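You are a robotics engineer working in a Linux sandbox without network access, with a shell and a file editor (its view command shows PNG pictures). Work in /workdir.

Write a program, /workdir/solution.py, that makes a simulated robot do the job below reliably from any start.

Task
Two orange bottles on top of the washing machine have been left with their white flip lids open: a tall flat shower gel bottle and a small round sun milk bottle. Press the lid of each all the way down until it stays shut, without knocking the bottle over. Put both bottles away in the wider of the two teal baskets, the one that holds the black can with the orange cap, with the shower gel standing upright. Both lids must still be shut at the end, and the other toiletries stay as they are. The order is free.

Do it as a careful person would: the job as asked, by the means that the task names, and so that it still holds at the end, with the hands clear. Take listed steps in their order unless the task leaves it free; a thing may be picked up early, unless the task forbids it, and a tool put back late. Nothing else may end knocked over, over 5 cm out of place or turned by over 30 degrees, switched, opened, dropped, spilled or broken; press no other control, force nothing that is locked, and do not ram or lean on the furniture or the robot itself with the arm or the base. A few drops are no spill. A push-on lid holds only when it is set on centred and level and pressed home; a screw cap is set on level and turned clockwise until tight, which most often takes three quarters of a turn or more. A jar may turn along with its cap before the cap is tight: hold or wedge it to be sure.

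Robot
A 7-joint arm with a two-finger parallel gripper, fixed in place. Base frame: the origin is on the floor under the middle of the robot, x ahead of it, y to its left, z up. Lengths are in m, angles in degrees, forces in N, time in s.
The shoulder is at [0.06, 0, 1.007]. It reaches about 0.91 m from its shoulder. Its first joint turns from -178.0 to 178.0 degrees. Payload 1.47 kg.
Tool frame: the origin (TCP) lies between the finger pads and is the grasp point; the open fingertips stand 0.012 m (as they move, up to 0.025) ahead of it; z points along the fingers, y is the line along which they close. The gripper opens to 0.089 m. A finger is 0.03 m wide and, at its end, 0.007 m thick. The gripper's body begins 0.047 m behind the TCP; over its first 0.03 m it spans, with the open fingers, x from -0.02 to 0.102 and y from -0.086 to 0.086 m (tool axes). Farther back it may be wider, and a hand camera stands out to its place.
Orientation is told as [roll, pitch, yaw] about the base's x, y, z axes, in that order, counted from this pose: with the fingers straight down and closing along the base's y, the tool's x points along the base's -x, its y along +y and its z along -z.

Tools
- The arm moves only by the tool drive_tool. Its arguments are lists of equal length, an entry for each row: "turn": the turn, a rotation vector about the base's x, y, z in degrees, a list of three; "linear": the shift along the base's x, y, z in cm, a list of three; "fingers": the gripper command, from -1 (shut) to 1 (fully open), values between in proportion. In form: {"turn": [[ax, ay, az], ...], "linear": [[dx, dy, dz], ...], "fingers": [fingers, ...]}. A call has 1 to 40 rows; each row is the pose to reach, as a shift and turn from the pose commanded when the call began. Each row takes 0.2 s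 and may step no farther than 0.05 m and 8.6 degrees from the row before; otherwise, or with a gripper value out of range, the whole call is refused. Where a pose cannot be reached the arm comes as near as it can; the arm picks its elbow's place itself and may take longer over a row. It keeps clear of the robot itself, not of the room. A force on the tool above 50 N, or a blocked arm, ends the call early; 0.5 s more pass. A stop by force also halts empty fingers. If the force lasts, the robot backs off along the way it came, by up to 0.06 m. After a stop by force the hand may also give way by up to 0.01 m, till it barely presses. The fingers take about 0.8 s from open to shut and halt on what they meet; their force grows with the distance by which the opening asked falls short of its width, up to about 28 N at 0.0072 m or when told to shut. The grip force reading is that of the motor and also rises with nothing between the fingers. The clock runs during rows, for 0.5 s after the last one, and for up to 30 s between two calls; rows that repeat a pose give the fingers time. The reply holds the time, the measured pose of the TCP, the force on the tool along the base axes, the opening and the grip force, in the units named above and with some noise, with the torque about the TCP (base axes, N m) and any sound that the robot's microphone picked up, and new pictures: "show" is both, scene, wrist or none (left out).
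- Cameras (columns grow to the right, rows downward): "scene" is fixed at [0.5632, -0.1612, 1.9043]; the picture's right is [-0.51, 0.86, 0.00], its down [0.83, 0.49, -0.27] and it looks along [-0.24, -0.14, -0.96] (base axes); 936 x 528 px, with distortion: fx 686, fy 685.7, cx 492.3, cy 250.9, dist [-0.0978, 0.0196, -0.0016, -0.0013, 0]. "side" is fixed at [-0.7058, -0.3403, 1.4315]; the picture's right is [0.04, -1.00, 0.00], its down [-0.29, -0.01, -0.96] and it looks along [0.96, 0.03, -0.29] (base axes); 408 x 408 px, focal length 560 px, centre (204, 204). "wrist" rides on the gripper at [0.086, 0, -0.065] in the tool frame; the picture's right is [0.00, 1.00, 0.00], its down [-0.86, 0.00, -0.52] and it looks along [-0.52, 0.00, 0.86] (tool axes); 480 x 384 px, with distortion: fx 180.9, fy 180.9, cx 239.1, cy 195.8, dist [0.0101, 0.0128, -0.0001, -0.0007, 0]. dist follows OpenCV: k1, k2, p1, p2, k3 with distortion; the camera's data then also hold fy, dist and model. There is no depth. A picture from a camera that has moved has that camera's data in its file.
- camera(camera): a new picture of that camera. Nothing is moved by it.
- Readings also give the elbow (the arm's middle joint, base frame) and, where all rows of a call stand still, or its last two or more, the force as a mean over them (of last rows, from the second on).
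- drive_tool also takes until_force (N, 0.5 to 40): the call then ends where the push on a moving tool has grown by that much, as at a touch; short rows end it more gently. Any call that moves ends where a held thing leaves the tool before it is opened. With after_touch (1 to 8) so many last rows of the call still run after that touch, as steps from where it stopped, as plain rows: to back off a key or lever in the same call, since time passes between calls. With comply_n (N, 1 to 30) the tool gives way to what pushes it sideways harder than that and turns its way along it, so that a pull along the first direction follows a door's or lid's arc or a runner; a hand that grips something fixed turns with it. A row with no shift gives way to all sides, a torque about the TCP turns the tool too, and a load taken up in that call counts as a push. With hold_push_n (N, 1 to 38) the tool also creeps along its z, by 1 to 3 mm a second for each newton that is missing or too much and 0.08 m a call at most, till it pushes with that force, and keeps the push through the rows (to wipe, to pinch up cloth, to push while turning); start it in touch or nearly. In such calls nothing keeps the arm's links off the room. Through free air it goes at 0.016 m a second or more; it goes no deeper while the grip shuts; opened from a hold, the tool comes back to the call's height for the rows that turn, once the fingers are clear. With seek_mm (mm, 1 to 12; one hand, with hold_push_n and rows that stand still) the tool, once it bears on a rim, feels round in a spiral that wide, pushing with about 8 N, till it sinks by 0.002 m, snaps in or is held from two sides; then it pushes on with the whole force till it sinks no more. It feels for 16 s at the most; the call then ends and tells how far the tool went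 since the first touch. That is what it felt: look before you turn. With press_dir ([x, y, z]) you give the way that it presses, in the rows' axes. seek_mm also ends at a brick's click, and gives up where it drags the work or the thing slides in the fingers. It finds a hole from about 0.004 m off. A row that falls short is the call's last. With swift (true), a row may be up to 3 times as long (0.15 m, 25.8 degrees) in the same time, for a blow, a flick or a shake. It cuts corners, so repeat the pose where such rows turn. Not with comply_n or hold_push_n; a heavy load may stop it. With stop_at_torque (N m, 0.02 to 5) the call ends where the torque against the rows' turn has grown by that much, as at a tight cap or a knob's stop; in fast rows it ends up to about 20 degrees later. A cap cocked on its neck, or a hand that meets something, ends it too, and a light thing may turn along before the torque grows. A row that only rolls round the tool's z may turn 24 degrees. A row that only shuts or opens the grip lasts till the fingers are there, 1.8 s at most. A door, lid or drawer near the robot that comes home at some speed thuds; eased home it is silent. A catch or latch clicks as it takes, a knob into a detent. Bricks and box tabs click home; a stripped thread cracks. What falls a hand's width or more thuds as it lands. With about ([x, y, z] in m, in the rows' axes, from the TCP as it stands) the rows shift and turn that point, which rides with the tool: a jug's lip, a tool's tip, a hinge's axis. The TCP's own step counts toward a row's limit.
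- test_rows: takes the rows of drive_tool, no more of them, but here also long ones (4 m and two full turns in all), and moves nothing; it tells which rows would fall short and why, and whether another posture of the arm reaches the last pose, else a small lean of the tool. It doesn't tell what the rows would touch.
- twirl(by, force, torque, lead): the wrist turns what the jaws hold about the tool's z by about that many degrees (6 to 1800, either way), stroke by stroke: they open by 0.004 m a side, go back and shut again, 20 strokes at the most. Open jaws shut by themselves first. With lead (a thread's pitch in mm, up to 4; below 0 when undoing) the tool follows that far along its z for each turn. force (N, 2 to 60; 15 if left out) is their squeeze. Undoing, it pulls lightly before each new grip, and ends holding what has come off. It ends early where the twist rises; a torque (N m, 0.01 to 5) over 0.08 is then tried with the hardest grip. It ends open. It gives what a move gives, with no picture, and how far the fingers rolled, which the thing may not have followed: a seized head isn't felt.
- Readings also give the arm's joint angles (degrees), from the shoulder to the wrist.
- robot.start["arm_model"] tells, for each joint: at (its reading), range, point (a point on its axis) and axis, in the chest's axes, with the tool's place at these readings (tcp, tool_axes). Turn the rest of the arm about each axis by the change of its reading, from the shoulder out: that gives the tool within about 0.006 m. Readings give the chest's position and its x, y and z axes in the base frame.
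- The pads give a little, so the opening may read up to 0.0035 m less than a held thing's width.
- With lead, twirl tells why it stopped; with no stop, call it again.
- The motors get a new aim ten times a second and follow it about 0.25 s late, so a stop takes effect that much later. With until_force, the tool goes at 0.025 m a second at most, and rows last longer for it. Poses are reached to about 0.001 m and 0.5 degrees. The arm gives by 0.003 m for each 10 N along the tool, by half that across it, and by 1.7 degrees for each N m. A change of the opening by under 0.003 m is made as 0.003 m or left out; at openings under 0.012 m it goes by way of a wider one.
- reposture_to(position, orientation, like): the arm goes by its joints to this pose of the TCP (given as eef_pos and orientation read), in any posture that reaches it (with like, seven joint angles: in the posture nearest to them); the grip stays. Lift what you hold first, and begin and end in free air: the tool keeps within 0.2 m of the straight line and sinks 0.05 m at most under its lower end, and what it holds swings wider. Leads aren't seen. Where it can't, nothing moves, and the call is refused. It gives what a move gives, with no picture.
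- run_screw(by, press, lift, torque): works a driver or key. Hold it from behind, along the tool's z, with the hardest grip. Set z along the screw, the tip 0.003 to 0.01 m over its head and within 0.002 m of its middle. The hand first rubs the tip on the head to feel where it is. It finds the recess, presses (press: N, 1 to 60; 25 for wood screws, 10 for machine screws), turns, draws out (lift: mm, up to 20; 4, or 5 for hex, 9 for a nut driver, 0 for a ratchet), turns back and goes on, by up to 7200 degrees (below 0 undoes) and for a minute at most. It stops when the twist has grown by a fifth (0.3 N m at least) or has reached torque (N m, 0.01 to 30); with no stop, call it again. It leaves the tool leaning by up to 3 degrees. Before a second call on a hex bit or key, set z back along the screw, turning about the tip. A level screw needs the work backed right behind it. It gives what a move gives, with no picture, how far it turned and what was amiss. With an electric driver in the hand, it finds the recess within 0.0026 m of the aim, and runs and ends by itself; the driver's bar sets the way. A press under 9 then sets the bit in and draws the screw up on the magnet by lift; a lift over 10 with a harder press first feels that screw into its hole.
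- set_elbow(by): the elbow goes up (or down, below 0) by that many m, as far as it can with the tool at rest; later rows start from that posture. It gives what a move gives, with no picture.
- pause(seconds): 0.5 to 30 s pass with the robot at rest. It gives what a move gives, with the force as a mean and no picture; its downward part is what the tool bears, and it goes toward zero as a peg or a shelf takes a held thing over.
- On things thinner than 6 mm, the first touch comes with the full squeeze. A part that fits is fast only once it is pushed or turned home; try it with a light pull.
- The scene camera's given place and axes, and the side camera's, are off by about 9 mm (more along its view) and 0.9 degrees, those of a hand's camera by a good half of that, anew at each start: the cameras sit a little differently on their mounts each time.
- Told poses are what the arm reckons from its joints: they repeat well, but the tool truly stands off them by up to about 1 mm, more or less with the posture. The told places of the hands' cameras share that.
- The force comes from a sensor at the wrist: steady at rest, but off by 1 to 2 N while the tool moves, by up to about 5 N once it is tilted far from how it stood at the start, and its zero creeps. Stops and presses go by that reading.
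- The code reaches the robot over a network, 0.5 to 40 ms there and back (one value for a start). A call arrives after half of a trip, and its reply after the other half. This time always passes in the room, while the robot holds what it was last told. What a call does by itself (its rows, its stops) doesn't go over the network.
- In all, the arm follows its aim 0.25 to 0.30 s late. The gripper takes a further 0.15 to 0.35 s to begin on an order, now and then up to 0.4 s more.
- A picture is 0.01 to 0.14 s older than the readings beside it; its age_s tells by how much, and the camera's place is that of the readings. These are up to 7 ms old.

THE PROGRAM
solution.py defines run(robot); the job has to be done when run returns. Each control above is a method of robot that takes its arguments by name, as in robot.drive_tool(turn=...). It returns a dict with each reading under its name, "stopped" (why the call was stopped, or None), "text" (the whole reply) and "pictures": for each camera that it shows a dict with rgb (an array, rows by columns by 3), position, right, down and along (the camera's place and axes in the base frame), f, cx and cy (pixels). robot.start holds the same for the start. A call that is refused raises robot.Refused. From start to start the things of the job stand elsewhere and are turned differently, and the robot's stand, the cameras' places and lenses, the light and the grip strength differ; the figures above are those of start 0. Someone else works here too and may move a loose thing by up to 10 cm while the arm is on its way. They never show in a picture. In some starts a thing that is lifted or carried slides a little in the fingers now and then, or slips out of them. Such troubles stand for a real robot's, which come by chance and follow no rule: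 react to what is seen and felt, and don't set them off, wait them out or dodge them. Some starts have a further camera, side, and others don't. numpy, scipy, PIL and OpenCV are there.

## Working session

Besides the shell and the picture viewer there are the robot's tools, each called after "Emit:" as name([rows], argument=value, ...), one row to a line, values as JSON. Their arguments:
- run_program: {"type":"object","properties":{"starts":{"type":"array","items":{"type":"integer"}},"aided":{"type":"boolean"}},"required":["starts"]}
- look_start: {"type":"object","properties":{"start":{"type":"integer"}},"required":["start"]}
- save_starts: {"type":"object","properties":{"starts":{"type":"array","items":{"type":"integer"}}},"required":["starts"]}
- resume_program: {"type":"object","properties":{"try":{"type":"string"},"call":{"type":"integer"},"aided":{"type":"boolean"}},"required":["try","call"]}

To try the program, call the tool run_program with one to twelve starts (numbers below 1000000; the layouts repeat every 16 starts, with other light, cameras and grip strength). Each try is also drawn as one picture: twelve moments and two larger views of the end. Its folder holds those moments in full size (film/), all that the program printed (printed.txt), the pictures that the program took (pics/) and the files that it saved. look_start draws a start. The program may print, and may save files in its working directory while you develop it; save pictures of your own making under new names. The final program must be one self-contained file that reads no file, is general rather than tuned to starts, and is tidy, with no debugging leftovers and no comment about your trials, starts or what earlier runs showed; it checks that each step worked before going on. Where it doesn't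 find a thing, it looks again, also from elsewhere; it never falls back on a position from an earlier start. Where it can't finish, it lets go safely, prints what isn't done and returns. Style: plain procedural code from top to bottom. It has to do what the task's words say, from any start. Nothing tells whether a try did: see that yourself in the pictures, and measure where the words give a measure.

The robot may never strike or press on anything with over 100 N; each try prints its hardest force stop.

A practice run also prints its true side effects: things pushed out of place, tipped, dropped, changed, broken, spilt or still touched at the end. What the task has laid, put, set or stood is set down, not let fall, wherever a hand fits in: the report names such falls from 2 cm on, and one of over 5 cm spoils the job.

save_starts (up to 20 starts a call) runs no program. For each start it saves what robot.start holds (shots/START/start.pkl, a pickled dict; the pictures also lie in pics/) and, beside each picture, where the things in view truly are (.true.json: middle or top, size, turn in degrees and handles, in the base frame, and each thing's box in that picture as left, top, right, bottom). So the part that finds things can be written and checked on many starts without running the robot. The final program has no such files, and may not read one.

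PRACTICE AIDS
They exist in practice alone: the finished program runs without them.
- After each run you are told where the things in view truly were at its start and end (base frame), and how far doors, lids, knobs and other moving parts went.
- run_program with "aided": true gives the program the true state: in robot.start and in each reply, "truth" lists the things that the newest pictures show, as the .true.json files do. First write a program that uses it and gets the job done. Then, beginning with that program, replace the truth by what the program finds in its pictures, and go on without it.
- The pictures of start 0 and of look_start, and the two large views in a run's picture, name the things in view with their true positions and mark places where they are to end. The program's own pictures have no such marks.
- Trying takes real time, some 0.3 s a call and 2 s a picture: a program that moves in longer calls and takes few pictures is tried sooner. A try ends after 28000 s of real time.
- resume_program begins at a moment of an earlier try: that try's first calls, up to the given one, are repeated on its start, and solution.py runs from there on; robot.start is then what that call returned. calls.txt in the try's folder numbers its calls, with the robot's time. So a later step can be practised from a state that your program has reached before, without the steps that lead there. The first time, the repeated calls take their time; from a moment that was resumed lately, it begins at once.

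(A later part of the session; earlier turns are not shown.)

View /tmp/a.png

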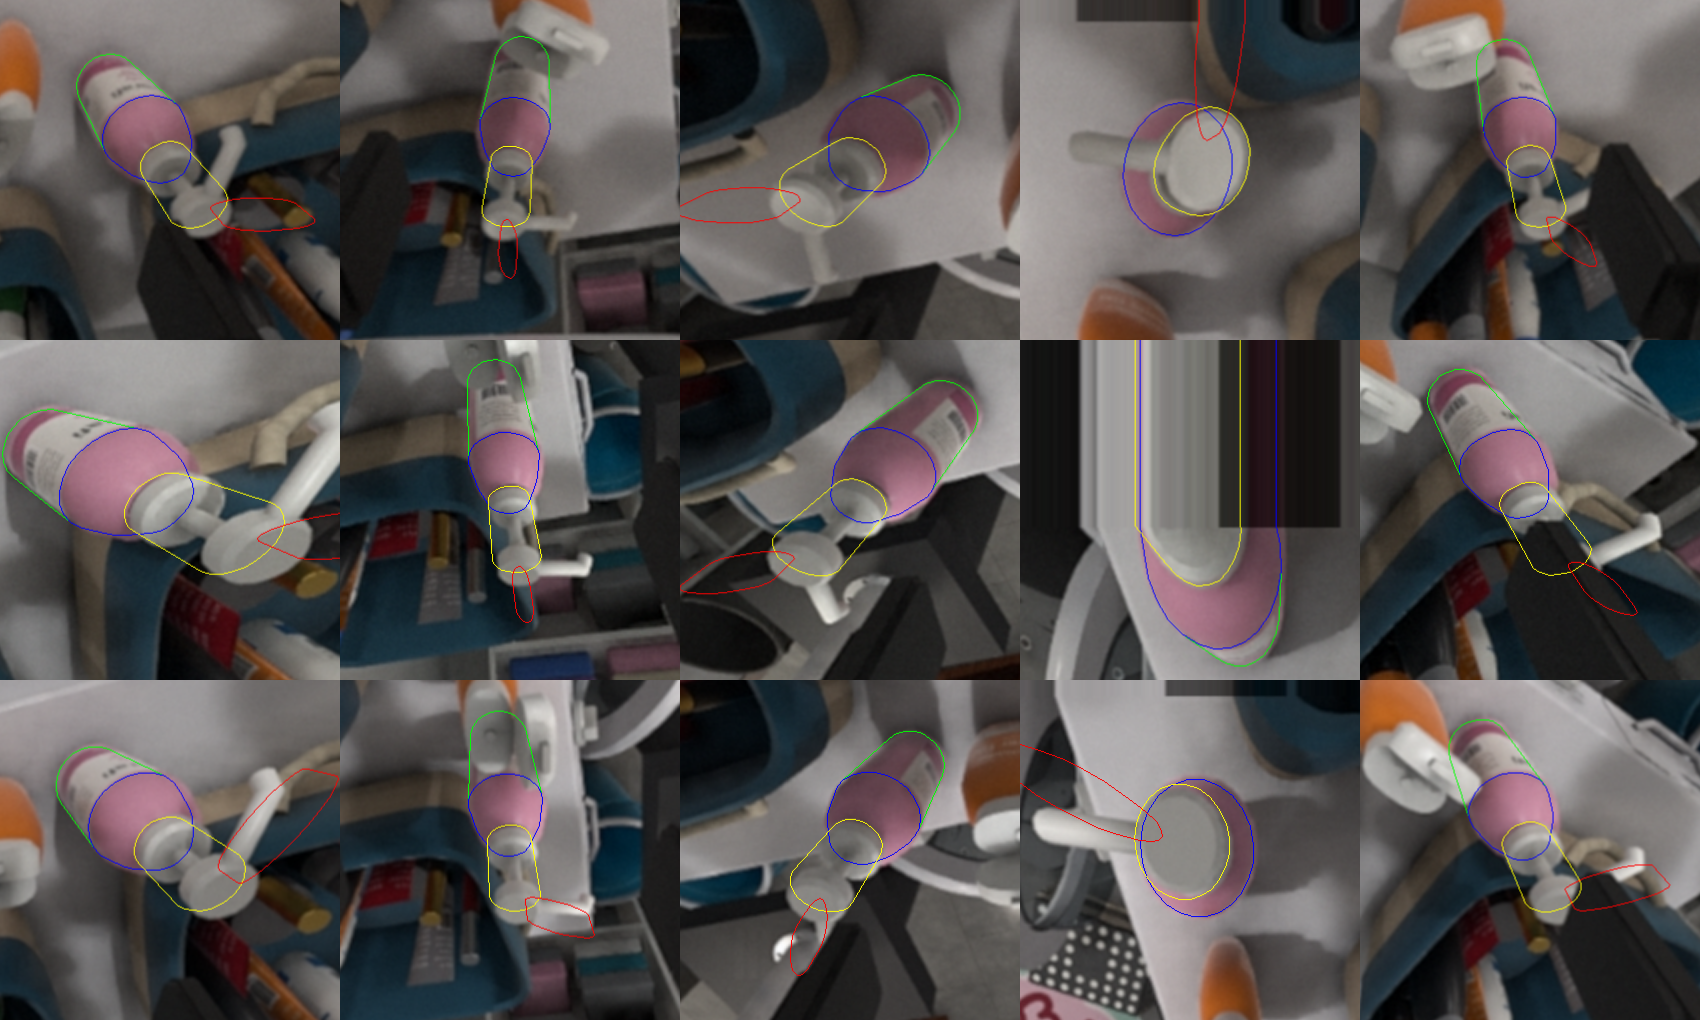

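```bash
cd /workdir/dev; ls; wc -l main.py; sed -n 1,430p main.py
```

```text
M.pkl
Msift.pkl
b1.py
ba.py
c1.py
c10.py
c11.py
c12.py
c13.py
c14.py
c2.py
c3.py
c4.py
c5.py
c6.py
c7.py
c8.py
c9.py
data.py
e1.py
e2.py
e3.py
e4.py
e5.py
explib.py
geo.py
main.py
mo.py
mont.py
see.py
v1.py
v2.py
v3.py
v4.py
899 main.py
"""Shut the flip lids of the two orange bottles and stand both in the wide teal basket.

A pose of the tool is the array [x, y, z, lean about x, lean about y, yaw], in m and degrees.
"""
import cv2
import numpy as np
from scipy import ndimage
from scipy.spatial.transform import Rotation

# The robot
UP = np.array([0.0, 0.0, 1.0])
FINGERS_DOWN = np.diag([-1.0, 1.0, -1.0])
SHOULDER = np.array([0.06, 0.0, 1.007])
OPEN = 0.0888
# Points on an open finger's outline as the wrist camera sees it, with the way out of the finger.
FINGER_OUTLINE = np.array(
    [(0.015, y, 0.0114, 1, 0, 1) for y in (0.0465, 0.048, 0.0495)]
    + [(x, 0.045, 0.012, 0, -1, 0) for x in (0.008, 0.002, -0.004)]
    + [(-0.015, 0.045, z, -1, -1, 0) for z in (0.002, -0.006, -0.014)]
    + [(0.015, 0.0518, z, 0, 1, 0) for z in (0.008, 0.005)])

# Heights of the washing machine, the wide basket's floor and rim, and the tallest toiletries
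TOP, FLOOR, RIM, TALLEST = 0.85, 0.856, 0.972, 1.05
WIDE, NARROW = (0.266, 0.246), (0.28, 0.2)

# A bottle's x runs along its hinge, and its lid shuts toward -y. The body is a stack of
# (height, half width, half depth), free of print from the fourth level up. The lid is given by
# its half width, half depth and middle. The lotion is only in the way; its "lid" is the spout.
GEL = dict(name="shower gel", colour="orange", squareness=2.6, hinge=0.163,
           body=[(0, 0.035, 0.0175), (0.01, 0.036, 0.0185), (0.085, 0.036, 0.0185),
                 (0.11, 0.0335, 0.017), (0.134, 0.0288, 0.014), (0.147, 0.0223, 0.0125)],
           cap=(0.023, 0.0128), lid=(0.023, 0.0128, 0), pinch=0.044, hold=0.117, release=0.048)
MILK = dict(name="sun milk", colour="orange", squareness=2.0, hinge=0.083,
            body=[(0, 0.018, 0.018), (0.005, 0.019, 0.019), (0.04, 0.019, 0.019),
                  (0.049, 0.0175, 0.0175), (0.058, 0.015, 0.015), (0.067, 0.012, 0.012)],
            cap=(0.0125, 0.0125), lid=(0.0125, 0.0125, 0), pinch=0.024, hold=0.058, release=0.042)
LOTION = dict(name="lotion", colour="pink", squareness=2.0, hinge=0.183,
              body=[(0, 0.026, 0.026), (0.005, 0.027, 0.027), (0.09, 0.027, 0.027),
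                    (0.105, 0.027, 0.027), (0.125, 0.022, 0.022), (0.142, 0.014, 0.014)],
              cap=(0.014, 0.014), lid=(0.005, 0.02, 0.026))
LID_THICKNESS, LID_RADIUS = 0.0115, 0.012
HALF_SHUT = 50

# The map: cells of the plane around the robot, and levels above it
CELL = 0.004
PLANE = np.stack(np.meshgrid(np.arange(-0.1, 1.0, CELL), np.arange(-1.0, 1.0, CELL),
                             indexing="ij"), -1)
LEVELS = np.arange(FLOOR + 0.004, TALLEST + 0.01, 0.005)


# ---------------------------------------------------------------- geometry

def turn(vector):
    return Rotation.from_rotvec(vector, degrees=True).as_matrix()


def heading(angle):
    return np.array([np.cos(np.radians(angle)), np.sin(np.radians(angle)), 0.0])


def bearing(place):
    return np.degrees(np.arctan2(place[1] - SHOULDER[1], place[0] - SHOULDER[0]))


def ramp(value, low, high):
    return np.clip((value - low) / (high - low), 0, 1)


def grid(*spans):
    return np.stack(np.meshgrid(*spans, indexing="ij"), -1).reshape(-1, len(spans))


def outside(xy, size, yaw, corner=0.04):
    """How far points lie outside a rounded rectangle about the origin; below 0 inside it."""
    d = np.abs(xy @ turn(yaw * UP)[:2, :2]) - np.array(size) / 2 + corner
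    return np.linalg.norm(np.maximum(d, 0), axis=-1) + np.minimum(d.max(-1), 0) - corner


def rings(levels, squareness):
    angles = np.radians(np.arange(0, 360, 15))
    ring = np.c_[np.cos(angles), np.sin(angles)]
    ring /= np.linalg.norm(ring, squareness, axis=1, keepdims=True)
    return np.concatenate([np.c_[ring * (w, d), np.full(len(ring), h)] for h, w, d in levels])


def bottle_frame(bottle):
    """The middle of a bottle's foot and its axes. A lying bottle is placed by its middle."""
    kind, axes = bottle["kind"], turn(bottle["yaw"] * UP)
    place = np.r_[bottle["xy"], bottle["z"]]
    if bottle["lying"]:
        axes = axes @ turn([-90, 0, 0])
        place = place + kind["body"][1][2] * UP - axes[:, 2] * kind["hinge"] / 2
    return place, axes


def bottle_parts(bottle):
    """Points on a bottle's body, on the unprinted part of that, on its cap and on its lid."""
    kind = bottle["kind"]
    body, cap, hinge, squareness = kind["body"], kind["cap"], kind["hinge"], kind["squareness"]
    *size, middle = kind["lid"]
    lid = rings([(0, *size), (LID_THICKNESS, *size)], squareness) - [0, LID_RADIUS + middle, 0]
    parts = [rings(body, squareness), rings(body[3:], squareness),
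             rings([(body[-1][0], *cap), (hinge - 0.001, *cap)], squareness),
             lid @ turn([-bottle["lid"], 0, 0]).T + [0, LID_RADIUS, hinge]]
    foot, axes = bottle_frame(bottle)
    return [part @ axes.T + foot for part in parts]


def hinge_of(bottle):
    """A standing bottle's hinge, and the level direction in which its lid shuts."""
    forward = np.cross(heading(bottle["yaw"]), UP)
    return bottle_frame(bottle)[0] - LID_RADIUS * forward + bottle["kind"]["hinge"] * UP, forward


def axes_of(pose):
    return turn([pose[3], pose[4], 0]) @ turn(pose[5] * UP) @ FINGERS_DOWN


def pose_of(place, axes):
    """The pose with these tool axes, its yaw counted so that the last joint need not wrap."""
    pivot = np.cross(-UP, axes[:, 2])
    sine = np.linalg.norm(pivot)
    lean = pivot / max(sine, 1e-9) * np.degrees(np.arctan2(sine, -axes[2, 2]))
    level = turn(-lean) @ axes @ FINGERS_DOWN
    yaw = np.degrees(np.arctan2(level[1, 0], level[0, 0]))
    return np.r_[place, lean[:2], bearing(place) + (yaw - bearing(place)) % 360]


def upright(xy, z, yaw):
    return np.r_[xy, z, 0, 0, yaw]


def at_height(pose, z):
    return np.r_[pose[:2], z, pose[3:]]


def backed_off(pose, distance):
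    return np.r_[pose[:3] - distance * axes_of(pose)[:, 2], pose[3:]]


def in_reach(pose):
    """Whether the arm's wrist can get behind this pose with the elbow still a little bent."""
    along = axes_of(pose)[:, 2]
    wrist = pose[:3] - 0.2468 * along - SHOULDER
    ahead = wrist @ along
    return np.hypot(ahead, np.linalg.norm(wrist - ahead * along) - 0.076) < 0.635


def roll_is_free(pose):
    return 25 < pose[5] - bearing(pose) < 335


def within_reach(pose, about=0.0):
    """The pose, leaning outward as far as reach asks, about a point so far along the tool."""
    axes = axes_of(pose)
    centre = pose[:3] + about * axes[:, 2]
    leaned = pose
    for angle in np.arange(0.5, 45, 0.5):
        if in_reach(leaned):
            break
        tilted = turn(np.cross(heading(bearing(pose)), UP) * angle) @ axes
        leaned = pose_of(centre - about * tilted[:, 2], tilted)
        leaned[5] = pose[5] + (leaned[5] - pose[5] + 180) % 360 - 180
    return leaned


def tip_ahead(opening):
    """How far the fingertips stand ahead of the TCP; they swing forward as they shut."""
    return np.sqrt(0.055 ** 2 - (opening / 2 - 0.0089) ** 2) - 0.03


def hand_points(opening):
    """Points on the fingers, knuckles, gripper body, camera and wrist, in the tool's axes."""
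    tip, half = tip_ahead(opening), opening / 2
    knuckle_y = np.interp(opening, [0, 0.044, OPEN], [0.052, 0.072, 0.087])
    knuckle_z = np.interp(opening, [0, 0.044, OPEN], [-0.04, -0.052, -0.072])
    side = [grid(np.linspace(-0.015, 0.015, 4), [half, half + 0.007], [tip]),
            grid(np.linspace(-0.015, 0.015, 4), [half + 0.013], [tip - 0.01, tip - 0.044])]
    side += [grid([-0.012, 0, 0.012], [y], [z]) for y, z in
             np.linspace([half + 0.02, tip - 0.044], [knuckle_y, knuckle_z], 5)]
    side = np.concatenate(side)
    return np.concatenate([
        side, side * [1, -1, 1],
        grid(np.linspace(-0.028, 0.028, 5), np.linspace(-0.052, 0.052, 9), [-0.047]),
        grid([-0.037, 0.037], np.linspace(-0.052, 0.052, 7), np.linspace(-0.07, -0.15, 4)),
        grid([-0.056], [-0.02, 0, 0.02], [-0.077, -0.115]),
        grid(np.linspace(0.05, 0.11, 5), [-0.016, 0, 0.016], [-0.06, -0.1]),
        grid([-0.05, 0, 0.05], [-0.05, 0, 0.05], np.linspace(-0.17, -0.3, 5))])


def hand_at(pose, opening):
    return hand_points(opening) @ axes_of(pose).T + pose[:3]


# ---------------------------------------------------------------- pictures

def make_view(picture, pose=None):
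    """A picture with its camera and maps of the colours that matter; pose for a wrist picture."""
    rgb = cv2.GaussianBlur(picture["rgb"].astype(np.float32), (0, 0), 0.6)
    pixels = rgb.reshape(-1, 3)[::7] + 1
    greys = pixels[np.ptp(pixels, axis=1) < 0.25 * pixels.max(1)]
    if len(greys):
        rgb /= greys.mean(0) / greys.mean()
    view = dict(picture, pose=pose, position=np.array(picture["position"], float),
                axes=np.array([picture["right"], picture["down"], picture["along"]], float).T,
                brightness=rgb.mean(2))
    r, g, b = cv2.split(rgb)
    warmth, hue = (r - b) / (r + b + 15), (g - b) / np.maximum(r - b, 1)
    view["orange"] = ramp(warmth, 0.18, 0.42) * ramp(hue, 0.1, 0.22) * ramp(hue, 0.66, 0.56)
    view["pink"] = (ramp((r - g) / (r + g + 15), 0.06, 0.14) * ramp(warmth, 0.02, 0.06)
                    * ramp((b - g) / np.maximum(r - g, 1), 0.1, 0.25))
    r, g, b = cv2.split(cv2.GaussianBlur(rgb, (0, 0), 1.0))
    view["teal"] = (ramp((b - r) / (b + r + 6), 0.1, 0.22)
                    * ramp((g - r) / np.maximum(b - r, 1), 0.42, 0.55))
    return view


def project(view, points):
    local = (points - view["position"]) @ view["axes"]
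    depth = np.maximum(local[..., 2], 0.01)
    x, y = np.clip(local[..., 0] / depth, -1.8, 1.8), np.clip(local[..., 1] / depth, -1.8, 1.8)
    k1, k2, p1, p2, k3 = view.get("dist", np.zeros(5))
    r2 = x * x + y * y
    scale = 1 + r2 * (k1 + r2 * (k2 + r2 * k3))
    column = x * scale + 2 * p1 * x * y + p2 * (r2 + 2 * x * x)
    row = y * scale + 2 * p2 * x * y + p1 * (r2 + 2 * y * y)
    return np.stack([view["cx"] + view["f"] * column,
                     view["cy"] + view.get("fy", view["f"]) * row], -1)


def sample(image, pixels):
    flat = pixels.reshape(-1, 2)
    values = ndimage.map_coordinates(image, [flat[:, 1], flat[:, 0]], order=1, mode="nearest")
    return values.reshape(pixels.shape[:-1])


def colour_at(view, colour, points):
    """The colour's strength where the points show, and whether they show clear of the hand."""
    pixels = project(view, points)
    rows, columns = view[colour].shape
    if view["pose"] is not None:
        rows = project(view, view["pose"][:3] + axes_of(view["pose"]) @ [0.015, 0, 0.012])[1]
    seen = ((pixels > 0) & (pixels < [columns - 1, rows - 1])).all(-1)
    return sample(view[colour], pixels) * seen, seen


def mount_shift(views):
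    """How far the wrist camera sits off its told place, in tool axes, from the open fingers."""
    view = views[0]
    tcp, axes = view["pose"][:3], axes_of(view["pose"])
    image = np.log(np.mean([v["brightness"] for v in views], axis=0) + 5)
    outline = np.r_[FINGER_OUTLINE, FINGER_OUTLINE * [1, -1, 1, 1, -1, 1]]
    best = np.zeros(3)
    for step, count in ((0.0015, 16), (0.0003, 6)):
        shifts = best + grid(*[np.arange(-count, count + 1) * step] * 3)
        points, outward = outline[:, :3] - shifts[:, None], outline[:, 3:] * (0.0005 + step / 2)
        beside, on = [sample(image, project(view, tcp + (points + side * outward) @ axes.T))
                      for side in (1, -1)]
        best = shifts[np.minimum(beside - on, 0.8).mean(1).argmax()]
    return best


def from_above(views, colour, z):
    """Per cell of the map at this height: the colour summed over the views, and their number."""
    points = np.dstack([PLANE, np.full(PLANE.shape[:2], z)])
    return np.sum([colour_at(view, colour, points) for view in views], axis=0, dtype=np.float32)


def colour_peaks(views, colour, z, allowed, least):
    """Places where the views agree on the colour at this height, the clearest first."""
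    strength = cv2.GaussianBlur(from_above(views, colour, z)[0] / len(views), (0, 0), 3)
    peak = (strength == cv2.dilate(strength, np.ones((9, 9)))) & (strength > least) & allowed
    return PLANE[peak][np.argsort(-strength[peak])]


# ---------------------------------------------------------------- finding bottles

def window(view, points, margin):
    pixels, size = project(view, points), np.array(view["orange"].shape[::-1])
    low = np.clip(pixels.min(0) - margin, 0, size - 2).astype(int)
    return low, np.clip(pixels.max(0) + margin, low + 2, size).astype(int)


def silhouette(view, points, box):
    low, high = box
    fine = np.zeros(3 * (high - low)[::-1], np.uint8)
    corners = (((project(view, points) - low) * 3 + 1) * 16).round().astype(np.int32)
    cv2.fillConvexPoly(fine, cv2.convexHull(corners), 255, cv2.LINE_8, 4)
    return cv2.resize(fine, fine.shape[::-1] // np.int32(3), interpolation=cv2.INTER_AREA) / 255


def colour_bounds(view, colour, parts, box):
    """The colour seen in a window, and the least and the most of it that this bottle would show."""
    body, plain, cap, lid = [silhouette(view, part, box) for part in parts]
    least, most = [cv2.GaussianBlur(shown * (1 - cap) * (1 - lid), (0, 0), 0.8)
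                   for shown in (plain, body)]
    (left, top), (right, bottom) = box
    return view[colour][top:bottom, left:right], least, most


def likeness(views, bottle):
    """For each view, from 0 to 1, how well its colour agrees with the bottle."""
    parts, colour, scores = bottle_parts(bottle), bottle["kind"]["colour"], []
    for view in views:
        seen, least, most = colour_bounds(view, colour, parts, window(view, parts[0], 4))
        wanted = 0.35 * least + 0.65 * most
        scores.append(2 * (wanted * seen).sum() / ((wanted ** 2 + seen ** 2).sum() + 10))
    return np.array(scores)


def refine(views, bottle):
    """The bottle, shifted and turned until its outline lies on its colour in all views."""
    colour, turnable = bottle["kind"]["colour"], bottle["kind"] is GEL or bottle["lying"]
    boxes = [window(view, bottle_parts(bottle)[0], 8) for view in views]

    def moved(change):
        return dict(bottle, xy=bottle["xy"] + 0.001 * change[:2],
                    yaw=bottle["yaw"] + 2 * change[2] * turnable)

    def misfit(change):
        parts = bottle_parts(moved(change))
        bounds = [colour_bounds(view, colour, parts, box) for view, box in zip(views, boxes)]
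        return np.concatenate([(seen - seen.clip(*limits)).ravel() for seen, *limits in bounds])

    change = np.zeros(3)
    for _ in range(8):
        slopes = np.stack([misfit(change + d) - misfit(change - d) for d in np.eye(3) / 2], 1)
        step = -np.linalg.solve(slopes.T @ slopes + 0.5 * np.eye(3), slopes.T @ misfit(change))
        change += step / max(1, np.abs(step).max() / 5)
        if np.abs(step).max() < 0.05:
            break
    return moved(change)


def edge_support(view, points):
    """How much of the outline of a convex part runs along edges of the picture, from -1 to 1."""
    hull = cv2.convexHull(project(view, points).astype(np.float32))[:, 0]
    hull = np.r_[hull, hull[:1]]
    length = np.r_[0, np.cumsum(np.linalg.norm(np.diff(hull, axis=0), axis=1))]
    stations = np.linspace(0, length[-1], 48, endpoint=False)
    outline = np.c_[np.interp(stations, length, hull[:, 0]), np.interp(stations, length, hull[:, 1])]
    along = np.roll(outline, -1, 0) - np.roll(outline, 1, 0)
    along *= 1.1 / (np.linalg.norm(along, axis=1, keepdims=True) + 1e-9)
    across = along[:, ::-1] * [1, -1]
    a, b, c, d = np.log(sample(view["brightness"], outline + [across, -across, along, -along]) + 10)
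    return np.tanh((np.abs(a - b) - np.abs(c - d)) / 0.06).mean()


def with_lid(views, bottle, yaws, angles):
    """The bottle with the turn and the lid angle whose white lid the pictures' edges bear out."""
    options = [dict(bottle, yaw=yaw, lid=angle) for yaw in yaws for angle in angles]
    lids = [bottle_parts(option)[3] for option in options]
    return options[np.argmax([sum(edge_support(view, lid) for view in views) for lid in lids])]


def best_bottle(views, kind, allowed, z=TOP, lying=False):
    """The place in the allowed cells that looks most like this bottle, or None."""
    yaws = range(0, 360, 20) if lying else range(0, 180, 30) if kind is GEL else [0]
    found = []
    for xy in colour_peaks(views, kind["colour"], z + (0.02 if lying else 0.55 * kind["hinge"]),
                           allowed, 0.05)[:4]:
        options = [dict(kind=kind, xy=xy, z=z, yaw=yaw, lid=0, lying=lying) for yaw in yaws]
        bottle = refine(views, refine(views, max(options, key=lambda b: likeness(views, b).mean())))
        found.append(dict(bottle, likeness=likeness(views, bottle).mean()))
    return max(found, key=lambda bottle: bottle["likeness"], default=None)


# ---------------------------------------------------------------- finding baskets and free room

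def find_basket(views, size, allowed=True, yaws=range(0, 180, 5)):
    """The teal rim of this size in the allowed cells that the views show best."""
    total, count = from_above(views, "teal", RIM)
    teal = (2 * total - count) / np.maximum(count, 1)
    span = np.arange(-52, 53) * CELL
    offsets, found = grid(span, span).reshape(len(span), len(span), 2), []
    for yaw in yaws:
        distance = outside(offsets, size, yaw)
        on, beside = [np.exp(-((distance + d) / 0.006) ** 2) for d in (0.007, -0.007)]
        score = cv2.filter2D(teal, -1, (on / on.sum() - beside / beside.sum()) / 2) * allowed
        weight = np.maximum(score - 0.9 * score.max(), 0) * (
            np.linalg.norm(PLANE - PLANE.reshape(-1, 2)[score.argmax()], axis=-1) < 0.01)
        xy = (PLANE * weight[..., None]).sum((0, 1)) / max(weight.sum(), 1e-9)
        found.append(dict(xy=xy, yaw=yaw, size=size, score=score.max(), contents=None))
    return max(found, key=lambda basket: basket["score"])


def from_rim(basket, xy=PLANE):
    return outside(xy - basket["xy"], basket["size"], basket["yaw"])


def contents_of(views, basket):
    """The height of what stands in each cell of the basket: wherever teal shows, nothing is."""
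    inner = from_rim(basket) < -0.018
    solid, top = np.zeros(inner.sum(), bool), np.zeros(inner.sum())
    for z in LEVELS:
        points = np.c_[PLANE[inner], np.full(len(top), z)]
        free, witnesses = np.zeros(len(top), bool), 0
        for view in views:
            teal, seen = colour_at(view, "teal", points)
            eye = view["position"]
            at_rim = eye + (points - eye) * (eye[2] - RIM) / (eye[2] - z)
            seen &= from_rim(basket, at_rim[:, :2]) < -0.008
            free |= seen & (teal > 0.6)
            witnesses = witnesses + seen
        solid = ~free & (solid | (witnesses >= 3) | (z == LEVELS[0]))
        top[solid] = z + 0.005
    heights = np.zeros(inner.shape)
    heights[inner] = top
    return np.where(inner, ndimage.median_filter(heights, 3), (from_rim(basket) < 0) * (RIM + 0.004))


def height_map(scene, but=None):
    """The height of everything known on the washing machine, but for one bottle."""
    heights = np.zeros(PLANE.shape[:2])
    for basket in filter(None, (scene["narrow"], scene["wide"])):
        handles = outside(PLANE - basket["xy"], (basket["size"][0] + 0.06, 0.11), basket["yaw"])
        heights = np.maximum(heights, (handles < 0) * RIM)
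        if basket["contents"] is None:
            heights[from_rim(basket) < 0.01] = TALLEST
        else:
            heights = np.where(from_rim(basket) < 0, basket["contents"], heights)
    for bottle in scene["bottles"].values():
        if bottle["kind"] is not but:
            points = np.concatenate(bottle_parts(bottle))
            hull = cv2.convexHull(np.stack(cells(points)[::-1], -1).astype(np.int32))
            heights = np.maximum(heights, cv2.fillConvexPoly(0 * heights, hull, points[:, 2].max()))
    return heights


def cells(points):
```

```bash
cd /workdir/dev; sed -n 430,900p main.py
```

```text
def cells(points):
    index = np.rint((points[..., :2] - PLANE[0, 0]) / CELL).astype(int)
    return index[..., 0].clip(0, PLANE.shape[0] - 1), index[..., 1].clip(0, PLANE.shape[1] - 1)


def room_from(heights):
    """For each level and cell the level distance to the nearest thing; below 0 inside one."""
    def distance(mask):
        return cv2.distanceTransform(mask.astype(np.uint8), cv2.DIST_L2, 5).clip(0, 25) * CELL
    return np.array([distance(heights <= z) - distance(heights > z) - CELL / 2 for z in LEVELS])


def clearance(room, points):
    """The least room that a set of points has, for one set or many."""
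    level = (np.searchsorted(LEVELS, points[..., 2] - 0.006) - 1).clip(0)
    return room[(level, *cells(points))].min(-1)


def lift_needed(heights, points, margin):
    """How far a set of points has to rise to pass over all within the margin, for one set or many."""
    disc = cv2.getStructuringElement(cv2.MORPH_ELLIPSE, (2 * round(margin / CELL) + 1,) * 2)
    grown = np.maximum(cv2.dilate(heights, disc), TOP)
    return (grown[cells(points)] + margin - points[..., 2]).max(-1)


# ---------------------------------------------------------------- moving

def here(arm):
    now = arm["now"]
    axes = Rotation.from_euler("xyz", now["orientation"], degrees=True).as_matrix() @ FINGERS_DOWN
    return pose_of(np.array(now["eef_pos"]), axes)


def drive(arm, shifts, turns=None, **options):
    """One call of rows, from the pose last commanded."""
    arm["now"] = arm["robot"].drive_tool(
        linear=(100 * np.array(shifts, float)).tolist(),
        turn=np.array(np.zeros((len(shifts), 3)) if turns is None else turns).tolist(),
        fingers=[float(2 * arm["opening"] / OPEN - 1)] * len(shifts), **options)
    return arm["now"]


def follow(arm, poses, tolerance=0.005, **options):
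    """Drive through poses, one a row. True if a touch that was asked for ended the way."""
    for first in range(0, len(poses), 40):
        start, part = here(arm), poses[first:first + 40]
        turns = [Rotation.from_matrix(axes_of(pose) @ axes_of(start).T).as_rotvec(degrees=True)
                 for pose in part]
        stop = drive(arm, [pose[:3] - start[:3] for pose in part], turns, **options)["stopped"]
        if stop and "left the tool" in stop:
            raise RuntimeError("it slipped out of the fingers")
        if stop and "until_force" in options:
            return True
        if stop:
            raise RuntimeError("the arm was stopped on its way")
        end = here(arm)
        askew = np.abs(axes_of(end) - axes_of(part[-1])).max() > 0.05
        if askew or np.linalg.norm(end[:3] - part[-1][:3]) > tolerance:
            raise RuntimeError("the arm fell short of its aim")
    return False


def move(arm, *targets, step=0.04, about=0.0, **options):
    """Go straight from target to target, leaning where the reach asks for it."""
    poses = [here(arm)]
    for target in targets:
        start = poses[-1]
        fewest = max(np.linalg.norm((target - start)[:3]) / step,
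                     np.linalg.norm((target - start)[3:]) / 6.5)
        for count in range(int(fewest) + 1, int(fewest) + 40):
            leg = [within_reach(pose, about) for pose in np.linspace(start, target, count + 1)[1:]]
            steps = np.diff([start] + leg, axis=0)
            if (np.linalg.norm(steps[:, :3], axis=1).max() < 0.045
                    and np.linalg.norm(steps[:, 3:], axis=1).max() < 7.2):
                break
        poses += leg
    return follow(arm, poses[1:] + poses[-1:], **options)


def travel(arm, target, opening):
    """Take the empty hand up, over everything, and down to the target."""
    start, target = here(arm), within_reach(target)
    z = max(TALLEST + 0.015 + pose[2] - hand_at(pose, 0)[:, 2].min() for pose in (start, target))
    if start[2] < z - 0.01:
        move(arm, at_height(start, z))
    arm["opening"] = opening
    move(arm, at_height(target, max(z, target[2])), target)


def grip(arm, opening):
    arm["opening"] = opening
    return drive(arm, np.zeros((2, 3)))["gripper_width"]


def raise_elbow(arm):
    if abs(arm["now"]["joint angles"][2]) > 15:
        arm["now"] = arm["robot"].set_elbow(by=0.2)


def look(arm):
    pose = here(arm)
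    view = make_view(arm["robot"].camera(camera="wrist")["pictures"]["wrist"], pose)
    if arm["mount"] is not None:
        view["position"] += axes_of(pose) @ arm["mount"]
    return view


def look_from(arm, poses):
    """Wrist views from these poses, the nearer end first. The first ones settle the camera's place."""
    if np.abs(poses[0] - here(arm)).sum() > np.abs(poses[-1] - here(arm)).sum():
        poses = poses[::-1]
    views = []
    for pose in poses:
        travel(arm, pose, OPEN)
        raise_elbow(arm)
        views.append(look(arm))
    if arm["mount"] is None:
        arm["mount"] = mount_shift(views)
        for view in views:
            view["position"] += axes_of(view["pose"]) @ arm["mount"]
    return views


def look_around(arm, xy):
    return look_from(arm, [upright(xy, TALLEST + 0.045, bearing(xy) + roll)
                           for roll in (60, 140, 220, 300)])


def look_from_afar(arm):
    return [make_view(arm["robot"].camera(camera="scene")["pictures"]["scene"])]


# ---------------------------------------------------------------- taking stock

def free_top(scene, kind):
    """The cells within reach where this bottle may stand: beside the baskets and the other bottle."""
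    allowed = np.linalg.norm(PLANE - SHOULDER[:2], axis=-1) < 0.85
    for basket in filter(None, (scene["narrow"], scene["wide"])):
        allowed &= from_rim(basket) > 0
    return allowed


def note_baskets(scene, views):
    wide = find_basket(views, WIDE)
    if wide["score"] > 0.42:
        narrow = find_basket(views, NARROW, from_rim(wide) > 0.07)
        scene["wide"], scene["narrow"] = wide, narrow if narrow["score"] > 0.25 else None


def note_lotion(scene, views):
    lotion = best_bottle(views, LOTION, free_top(scene, LOTION))
    if lotion and lotion["likeness"] > 0.5:
        scene["bottles"][LOTION["name"]] = with_lid(views, lotion, range(0, 360, 6), [0])


def sweep_places():
    return [SHOULDER[:2] + radius * heading(angle)[:2]
            for radius in (0.5, 0.35) for angle in range(-75, 80, 30)]


def places_to_look(arm, scene, kind):
    """Where the bottle was last seen, where the scene camera sees orange, then all within reach."""
    if kind["name"] in scene["bottles"]:
        yield scene["bottles"][kind["name"]]["xy"]
    views = look_from_afar(arm)
    rough = best_bottle(views, kind, free_top(scene, kind))
    if rough:
        yield rough["xy"]
    yield from sweep_places()


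def find_bottle(arm, scene, kind):
    """Look around the bottle for its place, its turn and the angle of its lid."""
    for xy in places_to_look(arm, scene, kind):
        for _ in range(3):
            views = look_around(arm, xy)
            bottle = best_bottle(views, kind, free_top(scene, kind))
            if not bottle or bottle["likeness"] < 0.45:
                break
            centred, xy = np.linalg.norm(bottle["xy"] - xy) < 0.045, bottle["xy"]
            yaws = bottle["yaw"] + (np.array([0, 180]) if kind is GEL else np.arange(0, 360, 4))
            bottle = refine(views, with_lid(views, bottle, yaws, (0, 50, 65, 80, 100, 115)))
            if centred and np.sort(likeness(views, bottle))[1] > 0.72:
                note_lotion(scene, views)
                scene["bottles"][kind["name"]] = bottle
                if kind is GEL and MILK["name"] not in scene["bottles"]:
                    other = best_bottle(views, MILK, free_top(scene, MILK)
                                        & (np.linalg.norm(PLANE - xy, axis=-1) > 0.04))
                    if other and other["likeness"] > 0.45:
                        scene["bottles"][MILK["name"]] = other
                return bottle
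    raise RuntimeError("it was not found")


def survey_basket(arm, scene):
    """Look into the wide basket from six places for its rim and for what stands in it."""
    for _ in range(3):
        centre = scene["wide"]["xy"]
        along = turn(scene["wide"]["yaw"] * UP)[:2, :2]
        yaw = bearing(centre) + 180
        eyes = centre + np.array([(-0.07, -0.08), (0, -0.08), (0.08, -0.08),
                                  (0.08, 0.08), (0, 0.08), (-0.07, 0.08)]) @ along.T
        views = look_from(arm, [upright(eye + 0.086 * heading(yaw)[:2], 1.14, yaw) for eye in eyes])
        near = np.linalg.norm(PLANE - centre, axis=-1) < 0.15
        wide = find_basket(views, WIDE, near)
        wide = scene["wide"] = find_basket(views, WIDE, near, wide["yaw"] + np.arange(-3, 4))
        if wide["score"] > 0.5 and np.linalg.norm(wide["xy"] - centre) < 0.05:
            wide["contents"] = contents_of(views, wide)
            return views
    raise RuntimeError("the wide basket was not found")


def look_closely(arm, scene, bottle, yaw, opening, angles=None):
    """From just above the bottle, make sure that it still stands as it was seen."""
    kind = bottle["kind"]
    pose = within_reach(upright(bottle["xy"], TOP + kind["hinge"] + 0.075, yaw))
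    pose[2] += max(0, lift_needed(height_map(scene, kind), hand_at(pose, opening), 0.012))
    if np.linalg.norm(here(arm)[:2] - pose[:2]) < 0.06 and abs(here(arm)[5] - yaw) < 30:
        move(arm, at_height(here(arm), max(here(arm)[2], pose[2])), pose)
    else:
        travel(arm, pose, opening)
    views = [look(arm)]
    seen = refine(views, bottle)
    if likeness(views, seen)[0] < 0.7 or np.linalg.norm(seen["xy"] - bottle["xy"]) > 0.008:
        raise RuntimeError("it no longer stands where it was seen")
    return views, seen


# ---------------------------------------------------------------- shutting a lid

def swing_poses(bottle, lean, flip):
    """Poses that pinch the open lid by its sides and carry it about its hinge to half shut."""
    hinge, forward = hinge_of(bottle)
    axis = np.cross(UP, forward)
    axes = turn(axis * lean) @ turn((bottle["yaw"] + 90 + flip) * UP) @ FINGERS_DOWN
    along = axes[:, 2]
    middle = turn(-axis * bottle["lid"]) @ (LID_RADIUS * forward + LID_THICKNESS / 2 * UP)
    tips = middle + 0.006 * along + 0.005 * np.cross(axis, along)
    tcp = tips - tip_ahead(bottle["kind"]["pinch"]) * along
    swings = [turn(axis * angle) for angle in np.linspace(0, bottle["lid"] - HALF_SHUT, 15)]
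    return [pose_of(hinge + swing @ tcp, swing @ axes) for swing in swings]


def plan_swing(scene, bottle):
    """The lean and the side of the hand that leave the swing most room."""
    room, rated = room_from(height_map(scene, bottle["kind"])), []
    for lean in range(-55, 20, 5):
        for flip in (0, 180):
            poses = swing_poses(bottle, lean, flip)[::7]
            poses += [backed_off(poses[0], 0.035), backed_off(poses[-1], 0.035)]
            if all(in_reach(pose) and roll_is_free(pose) for pose in poses):
                free = min(clearance(room, hand_at(pose, bottle["kind"]["pinch"] + 0.02))
                           for pose in poses)
                if free > 0.003:
                    rated.append((min(free, 0.025) - 0.0003 * abs(lean + 25), lean, flip))
    if not rated:
        raise RuntimeError("there is no room to swing its lid")
    return max(rated)[1:]


def swing_lid(arm, scene, bottle):
    """Bring the lid to half shut while bearing down a little, which keeps the bottle on its foot."""
    width = bottle["kind"]["pinch"]
    lean, flip = plan_swing(scene, bottle)
    yaw = swing_poses(bottle, lean, flip)[0][5]
    look_closely(arm, scene, bottle, yaw, width + 0.02)
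    poses = swing_poses(bottle, lean, flip)
    before = backed_off(poses[0], 0.035)
    move(arm, at_height(before, max(before[2], here(arm)[2])), before)
    move(arm, poses[0], step=0.015)
    if abs(grip(arm, width - 0.006) - width) > 0.003:
        raise RuntimeError("its lid was not between the fingers")
    sinks = np.linspace(0.002, 0.0034, len(poses))
    poses = [at_height(pose, pose[2] - sink) for pose, sink in zip(poses, sinks)]
    follow(arm, poses[:1] * 2 + poses, tolerance=0.008)
    grip(arm, width + 0.02)
    move(arm, backed_off(poses[-1], 0.04))
    return dict(bottle, lid=HALF_SHUT), poses[-1][5]


def press_lid(arm, scene, bottle, yaw):
    """Stroke the lid down with the shut fingertips and press it until it stays shut."""
    hinge, forward = hinge_of(bottle)
    tip = tip_ahead(0)

    def over(ahead, above):
        return upright((hinge + ahead * forward)[:2], hinge[2] + above + tip, yaw)

    def lid_height(ahead):
        move(arm, over(ahead, 0.02), about=tip)
        if not move(arm, over(ahead, 0.006), about=tip, until_force=2):
            raise RuntimeError("its lid was not under the fingertips")
        return hand_at(here(arm), 0)[:, 2].min() - hinge[2]

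    grip(arm, 0)
    if bottle["lid"] > 0:
        move(arm, over(0.002, 0.034), about=tip)
        move(arm, over(0.002, 0.03), over(0.003, 0.025), over(0.008, 0.021), over(0.013, 0.016),
             step=0.004, about=tip)
    for ahead in (0.016, 0.026, 0.032):
        before, depth, clicked = lid_height(ahead), 0, False
        while not clicked and depth < 0.045:
            now = drive(arm, np.outer([0.0015, 0.003, 0.003], -UP))
            depth, clicked = depth + 0.003, "click" in now["text"]
            if now["stopped"] or now["ft_force"][2] > 44:
                break
        drive(arm, np.outer([0.3, 0.6, 1, 1], (depth + 0.008) * UP))
        after = lid_height(ahead)
        move(arm, over(ahead, 0.03), about=tip)
        if after < 0.0132 or (clicked and after < before - 0.0015):
            return dict(bottle, lid=0)
    raise RuntimeError("its lid does not stay shut")


def shut_lid(arm, scene, bottle):
    kind = bottle["kind"]
    if bottle["lid"] > HALF_SHUT:
        bottle, yaw = swing_lid(arm, scene, bottle)
    else:
        yaw = plan_grasp(scene, bottle, bottle["yaw"] + np.array([90, 270]), 0, here(arm)[5])[5]
    views, seen = look_closely(arm, scene, bottle, yaw, kind["pinch"] + 0.02)
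    bottle = press_lid(arm, scene, dict(bottle, xy=(bottle["xy"] + seen["xy"]) / 2), yaw)
    scene["bottles"][kind["name"]] = bottle
    return bottle


# ---------------------------------------------------------------- putting a bottle away

def hold_height(kind):
    """The height of the TCP above the foot of a bottle in the hand."""
    return kind["hold"] + tip_ahead(0.032)


def load_points(kind, yaw):
    """Points on a bottle in the upright hand, and on that hand as it lets go, about the foot."""
    bottle = dict(kind=kind, xy=np.zeros(2), z=0.0, yaw=yaw, lid=0, lying=False)
    hand = hand_at(upright([0, 0], hold_height(kind), yaw), kind["release"])
    foot = bottle_parts(bottle)[0][24:48] * [1, 1, 0]
    return np.r_[foot, foot / 2, [np.zeros(3)]], hand


def spots_for(room, basket, kind):
    """Rows of (room, x, y, yaw) for standing the bottle on the basket's floor, the best first."""
    places = PLANE[from_rim(basket) < -0.036]
    places, spots = np.c_[places, np.full(len(places), FLOOR)], []
    for yaw in bearing(basket["xy"]) + np.arange(45, 316, 10):
        foot, hand = load_points(kind, yaw)
        free = clearance(room, places[:, None] + foot)
        fits = places[free > 0]
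        free = np.minimum(free[free > 0], clearance(room, fits[:, None] + hand))
        spots.append(np.c_[free, fits[:, :2], np.full(len(fits), yaw)])
    spots = np.concatenate(spots)
    return spots[np.argsort(-spots[:, 0])]


def plan_spot(scene, kind, next_kind):
    """The foot's place and the hand's yaw with the most room, also for the bottle that comes next."""
    room = room_from(height_map(scene, kind))
    spots = spots_for(room, scene["wide"], kind)[:1500:5]
    later = spots_for(room, scene["wide"], next_kind)[:600:5] if next_kind else []
    if not len(spots) or spots[0, 0] < 0.001:
        raise RuntimeError("no free place for it shows in the basket")
    if len(later):
        needed = np.array([np.concatenate(load_points(next_kind, yaw)) + [x, y, FLOOR]
                           for _, x, y, yaw in later])
        above = (needed[..., 2] > FLOOR + kind["hinge"] + 0.02)
        size = 2 * np.array(kind["body"][1][1:])
        left = [np.minimum((outside(needed[..., :2] - [x, y], size, yaw, 0.015) + above).min(1),
                           later[:, 0]).max() for _, x, y, yaw in spots]
        spots = spots[np.argsort(-np.minimum(spots[:, 0], left) - 0.1 * spots[:, 0])]
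    return spots[0, 1:3], spots[0, 3]


def plan_grasp(scene, bottle, yaws, opening, wanted_yaw):
    """The grasp from above with the most room, and with little turning to the wanted yaw."""
    kind, rated = bottle["kind"], []
    room = room_from(height_map(scene, kind))
    for yaw in bearing(bottle["xy"]) + (yaws - bearing(bottle["xy"])) % 360:
        pose = within_reach(upright(bottle["xy"], TOP + hold_height(kind), yaw))
        free = clearance(room, hand_at(pose, opening))
        if roll_is_free(pose) and free > 0.002:
            rated.append((min(free, 0.02) - 2e-5 * abs(yaw - wanted_yaw), *pose))
    if not rated:
        raise RuntimeError("there is no room for the hand around it")
    return np.array(max(rated)[1:])


def plan_carry(scene, kind, start, end):
    """Poses from start to end that stay low and go around other things rather than over them."""
    heights = height_map(scene, kind)
    shares = np.linspace(0, 1, 25)
    yaws = start[5] + shares * (end[5] - start[5])
    loads = np.array([np.concatenate(load_points(kind, yaw)) for yaw in yaws])
    bends = (start[:2] + end[:2]) / 2 + grid(*[np.arange(-0.16, 0.17, 0.02)] * 2)
    first, second = [np.linalg.norm(bends - pose[:2], axis=1)[:, None] + 1e-6 for pose in (start, end)]
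    gone = shares * (first + second)
    paths = (start[:2] + ramp(gone, 0, first)[..., None] * (bends - start[:2])[:, None]
             + ramp(gone, first, first + second)[..., None] * (end[:2] - bends)[:, None])
    feet = np.dstack([paths, np.full(gone.shape, TOP)])
    lifts = ndimage.maximum_filter1d(lift_needed(heights, feet[:, :, None] + loads, 0.022), 3)
    lifts = np.minimum(np.maximum.accumulate(lifts, 1), np.maximum.accumulate(lifts[:, ::-1], 1)[:, ::-1])
    risk = 0.05 + lifts + 0.2 * (heights[cells(feet)] > 0)
    best = (risk.mean(1) * gone[:, -1]).argmin()
    return [upright(xy, TOP + lift + hold_height(kind), yaw)
            for xy, lift, yaw in zip(paths[best], lifts[best], yaws)]


def set_down(arm, pose, about):
    """Lower what is held to the pose until it bears; it may have slid down in the fingers."""
    move(arm, at_height(pose, pose[2] + 0.028), step=0.025, about=about)
    for _ in range(4):
        before = here(arm)[2]
        if not move(arm, at_height(pose, pose[2] - 0.008), about=about, until_force=2.5):
            return
        if here(arm)[2] < pose[2] + 0.003 or here(arm)[2] > before - 0.003:
            return


def put_away(arm, scene, bottle, next_kind):
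    kind = bottle["kind"]
    note_lotion(scene, survey_basket(arm, scene))
    xy, yaw = plan_spot(scene, kind, next_kind)
    about = hold_height(kind)
    goal = upright(xy, FLOOR + about, yaw)
    yaws = bottle["yaw"] + (np.array([0, 180]) if kind is GEL else np.arange(0, 360, 15))
    opening = kind["release"] + 0.012
    grasp = plan_grasp(scene, bottle, yaws, opening, yaw)
    way = plan_carry(scene, kind, grasp, goal)
    views, seen = look_closely(arm, scene, bottle, grasp[5], opening)
    grasp[:2] += (seen["xy"] - bottle["xy"]) / 2
    move(arm, grasp, step=0.02)
    if not 0.022 < grip(arm, 0) < 0.04:
        raise RuntimeError("it was not between the fingers")
    arm["taken_at"] = grasp
    move(arm, *way, step=0.03, about=about)
    look(arm)
    set_down(arm, goal, about)
    grip(arm, kind["release"])
    arm["taken_at"] = None
    move(arm, at_height(here(arm), here(arm)[2] + 0.1), step=0.025)
    scene["bottles"][kind["name"]] = dict(bottle, xy=xy, z=FLOOR,
                                          yaw=bottle["yaw"] + yaw - grasp[5])


def let_go(arm):
    """Set down what is still held where it was taken, open a little and rise."""
    if arm["taken_at"] is not None and arm["now"]["gripper_width"] > 0.015:
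        high = TALLEST + 0.02 + arm["taken_at"][2] - TOP
        move(arm, at_height(here(arm), high), at_height(arm["taken_at"], high))
        set_down(arm, arm["taken_at"], 0.0)
    arm["taken_at"] = None
    grip(arm, min(arm["now"]["gripper_width"] + 0.014, OPEN))
    move(arm, backed_off(here(arm), 0.04), tolerance=0.02)


def run(robot):
    arm = dict(robot=robot, now=robot.start, opening=OPEN, mount=None, taken_at=None)
    scene = dict(wide=None, narrow=None, bottles={})
    raise_elbow(arm)
    note_baskets(scene, look_from_afar(arm))
    for kind, next_kind in ((GEL, MILK), (MILK, None)):
        for _ in range(4):
            try:
                bottle = shut_lid(arm, scene, find_bottle(arm, scene, kind))
                put_away(arm, scene, bottle, next_kind)
                break
            except (RuntimeError, robot.Refused) as trouble:
                print(f"Trouble with the {kind['name']}: {trouble}.")
                let_go(arm)
    survey_basket(arm, scene)
```

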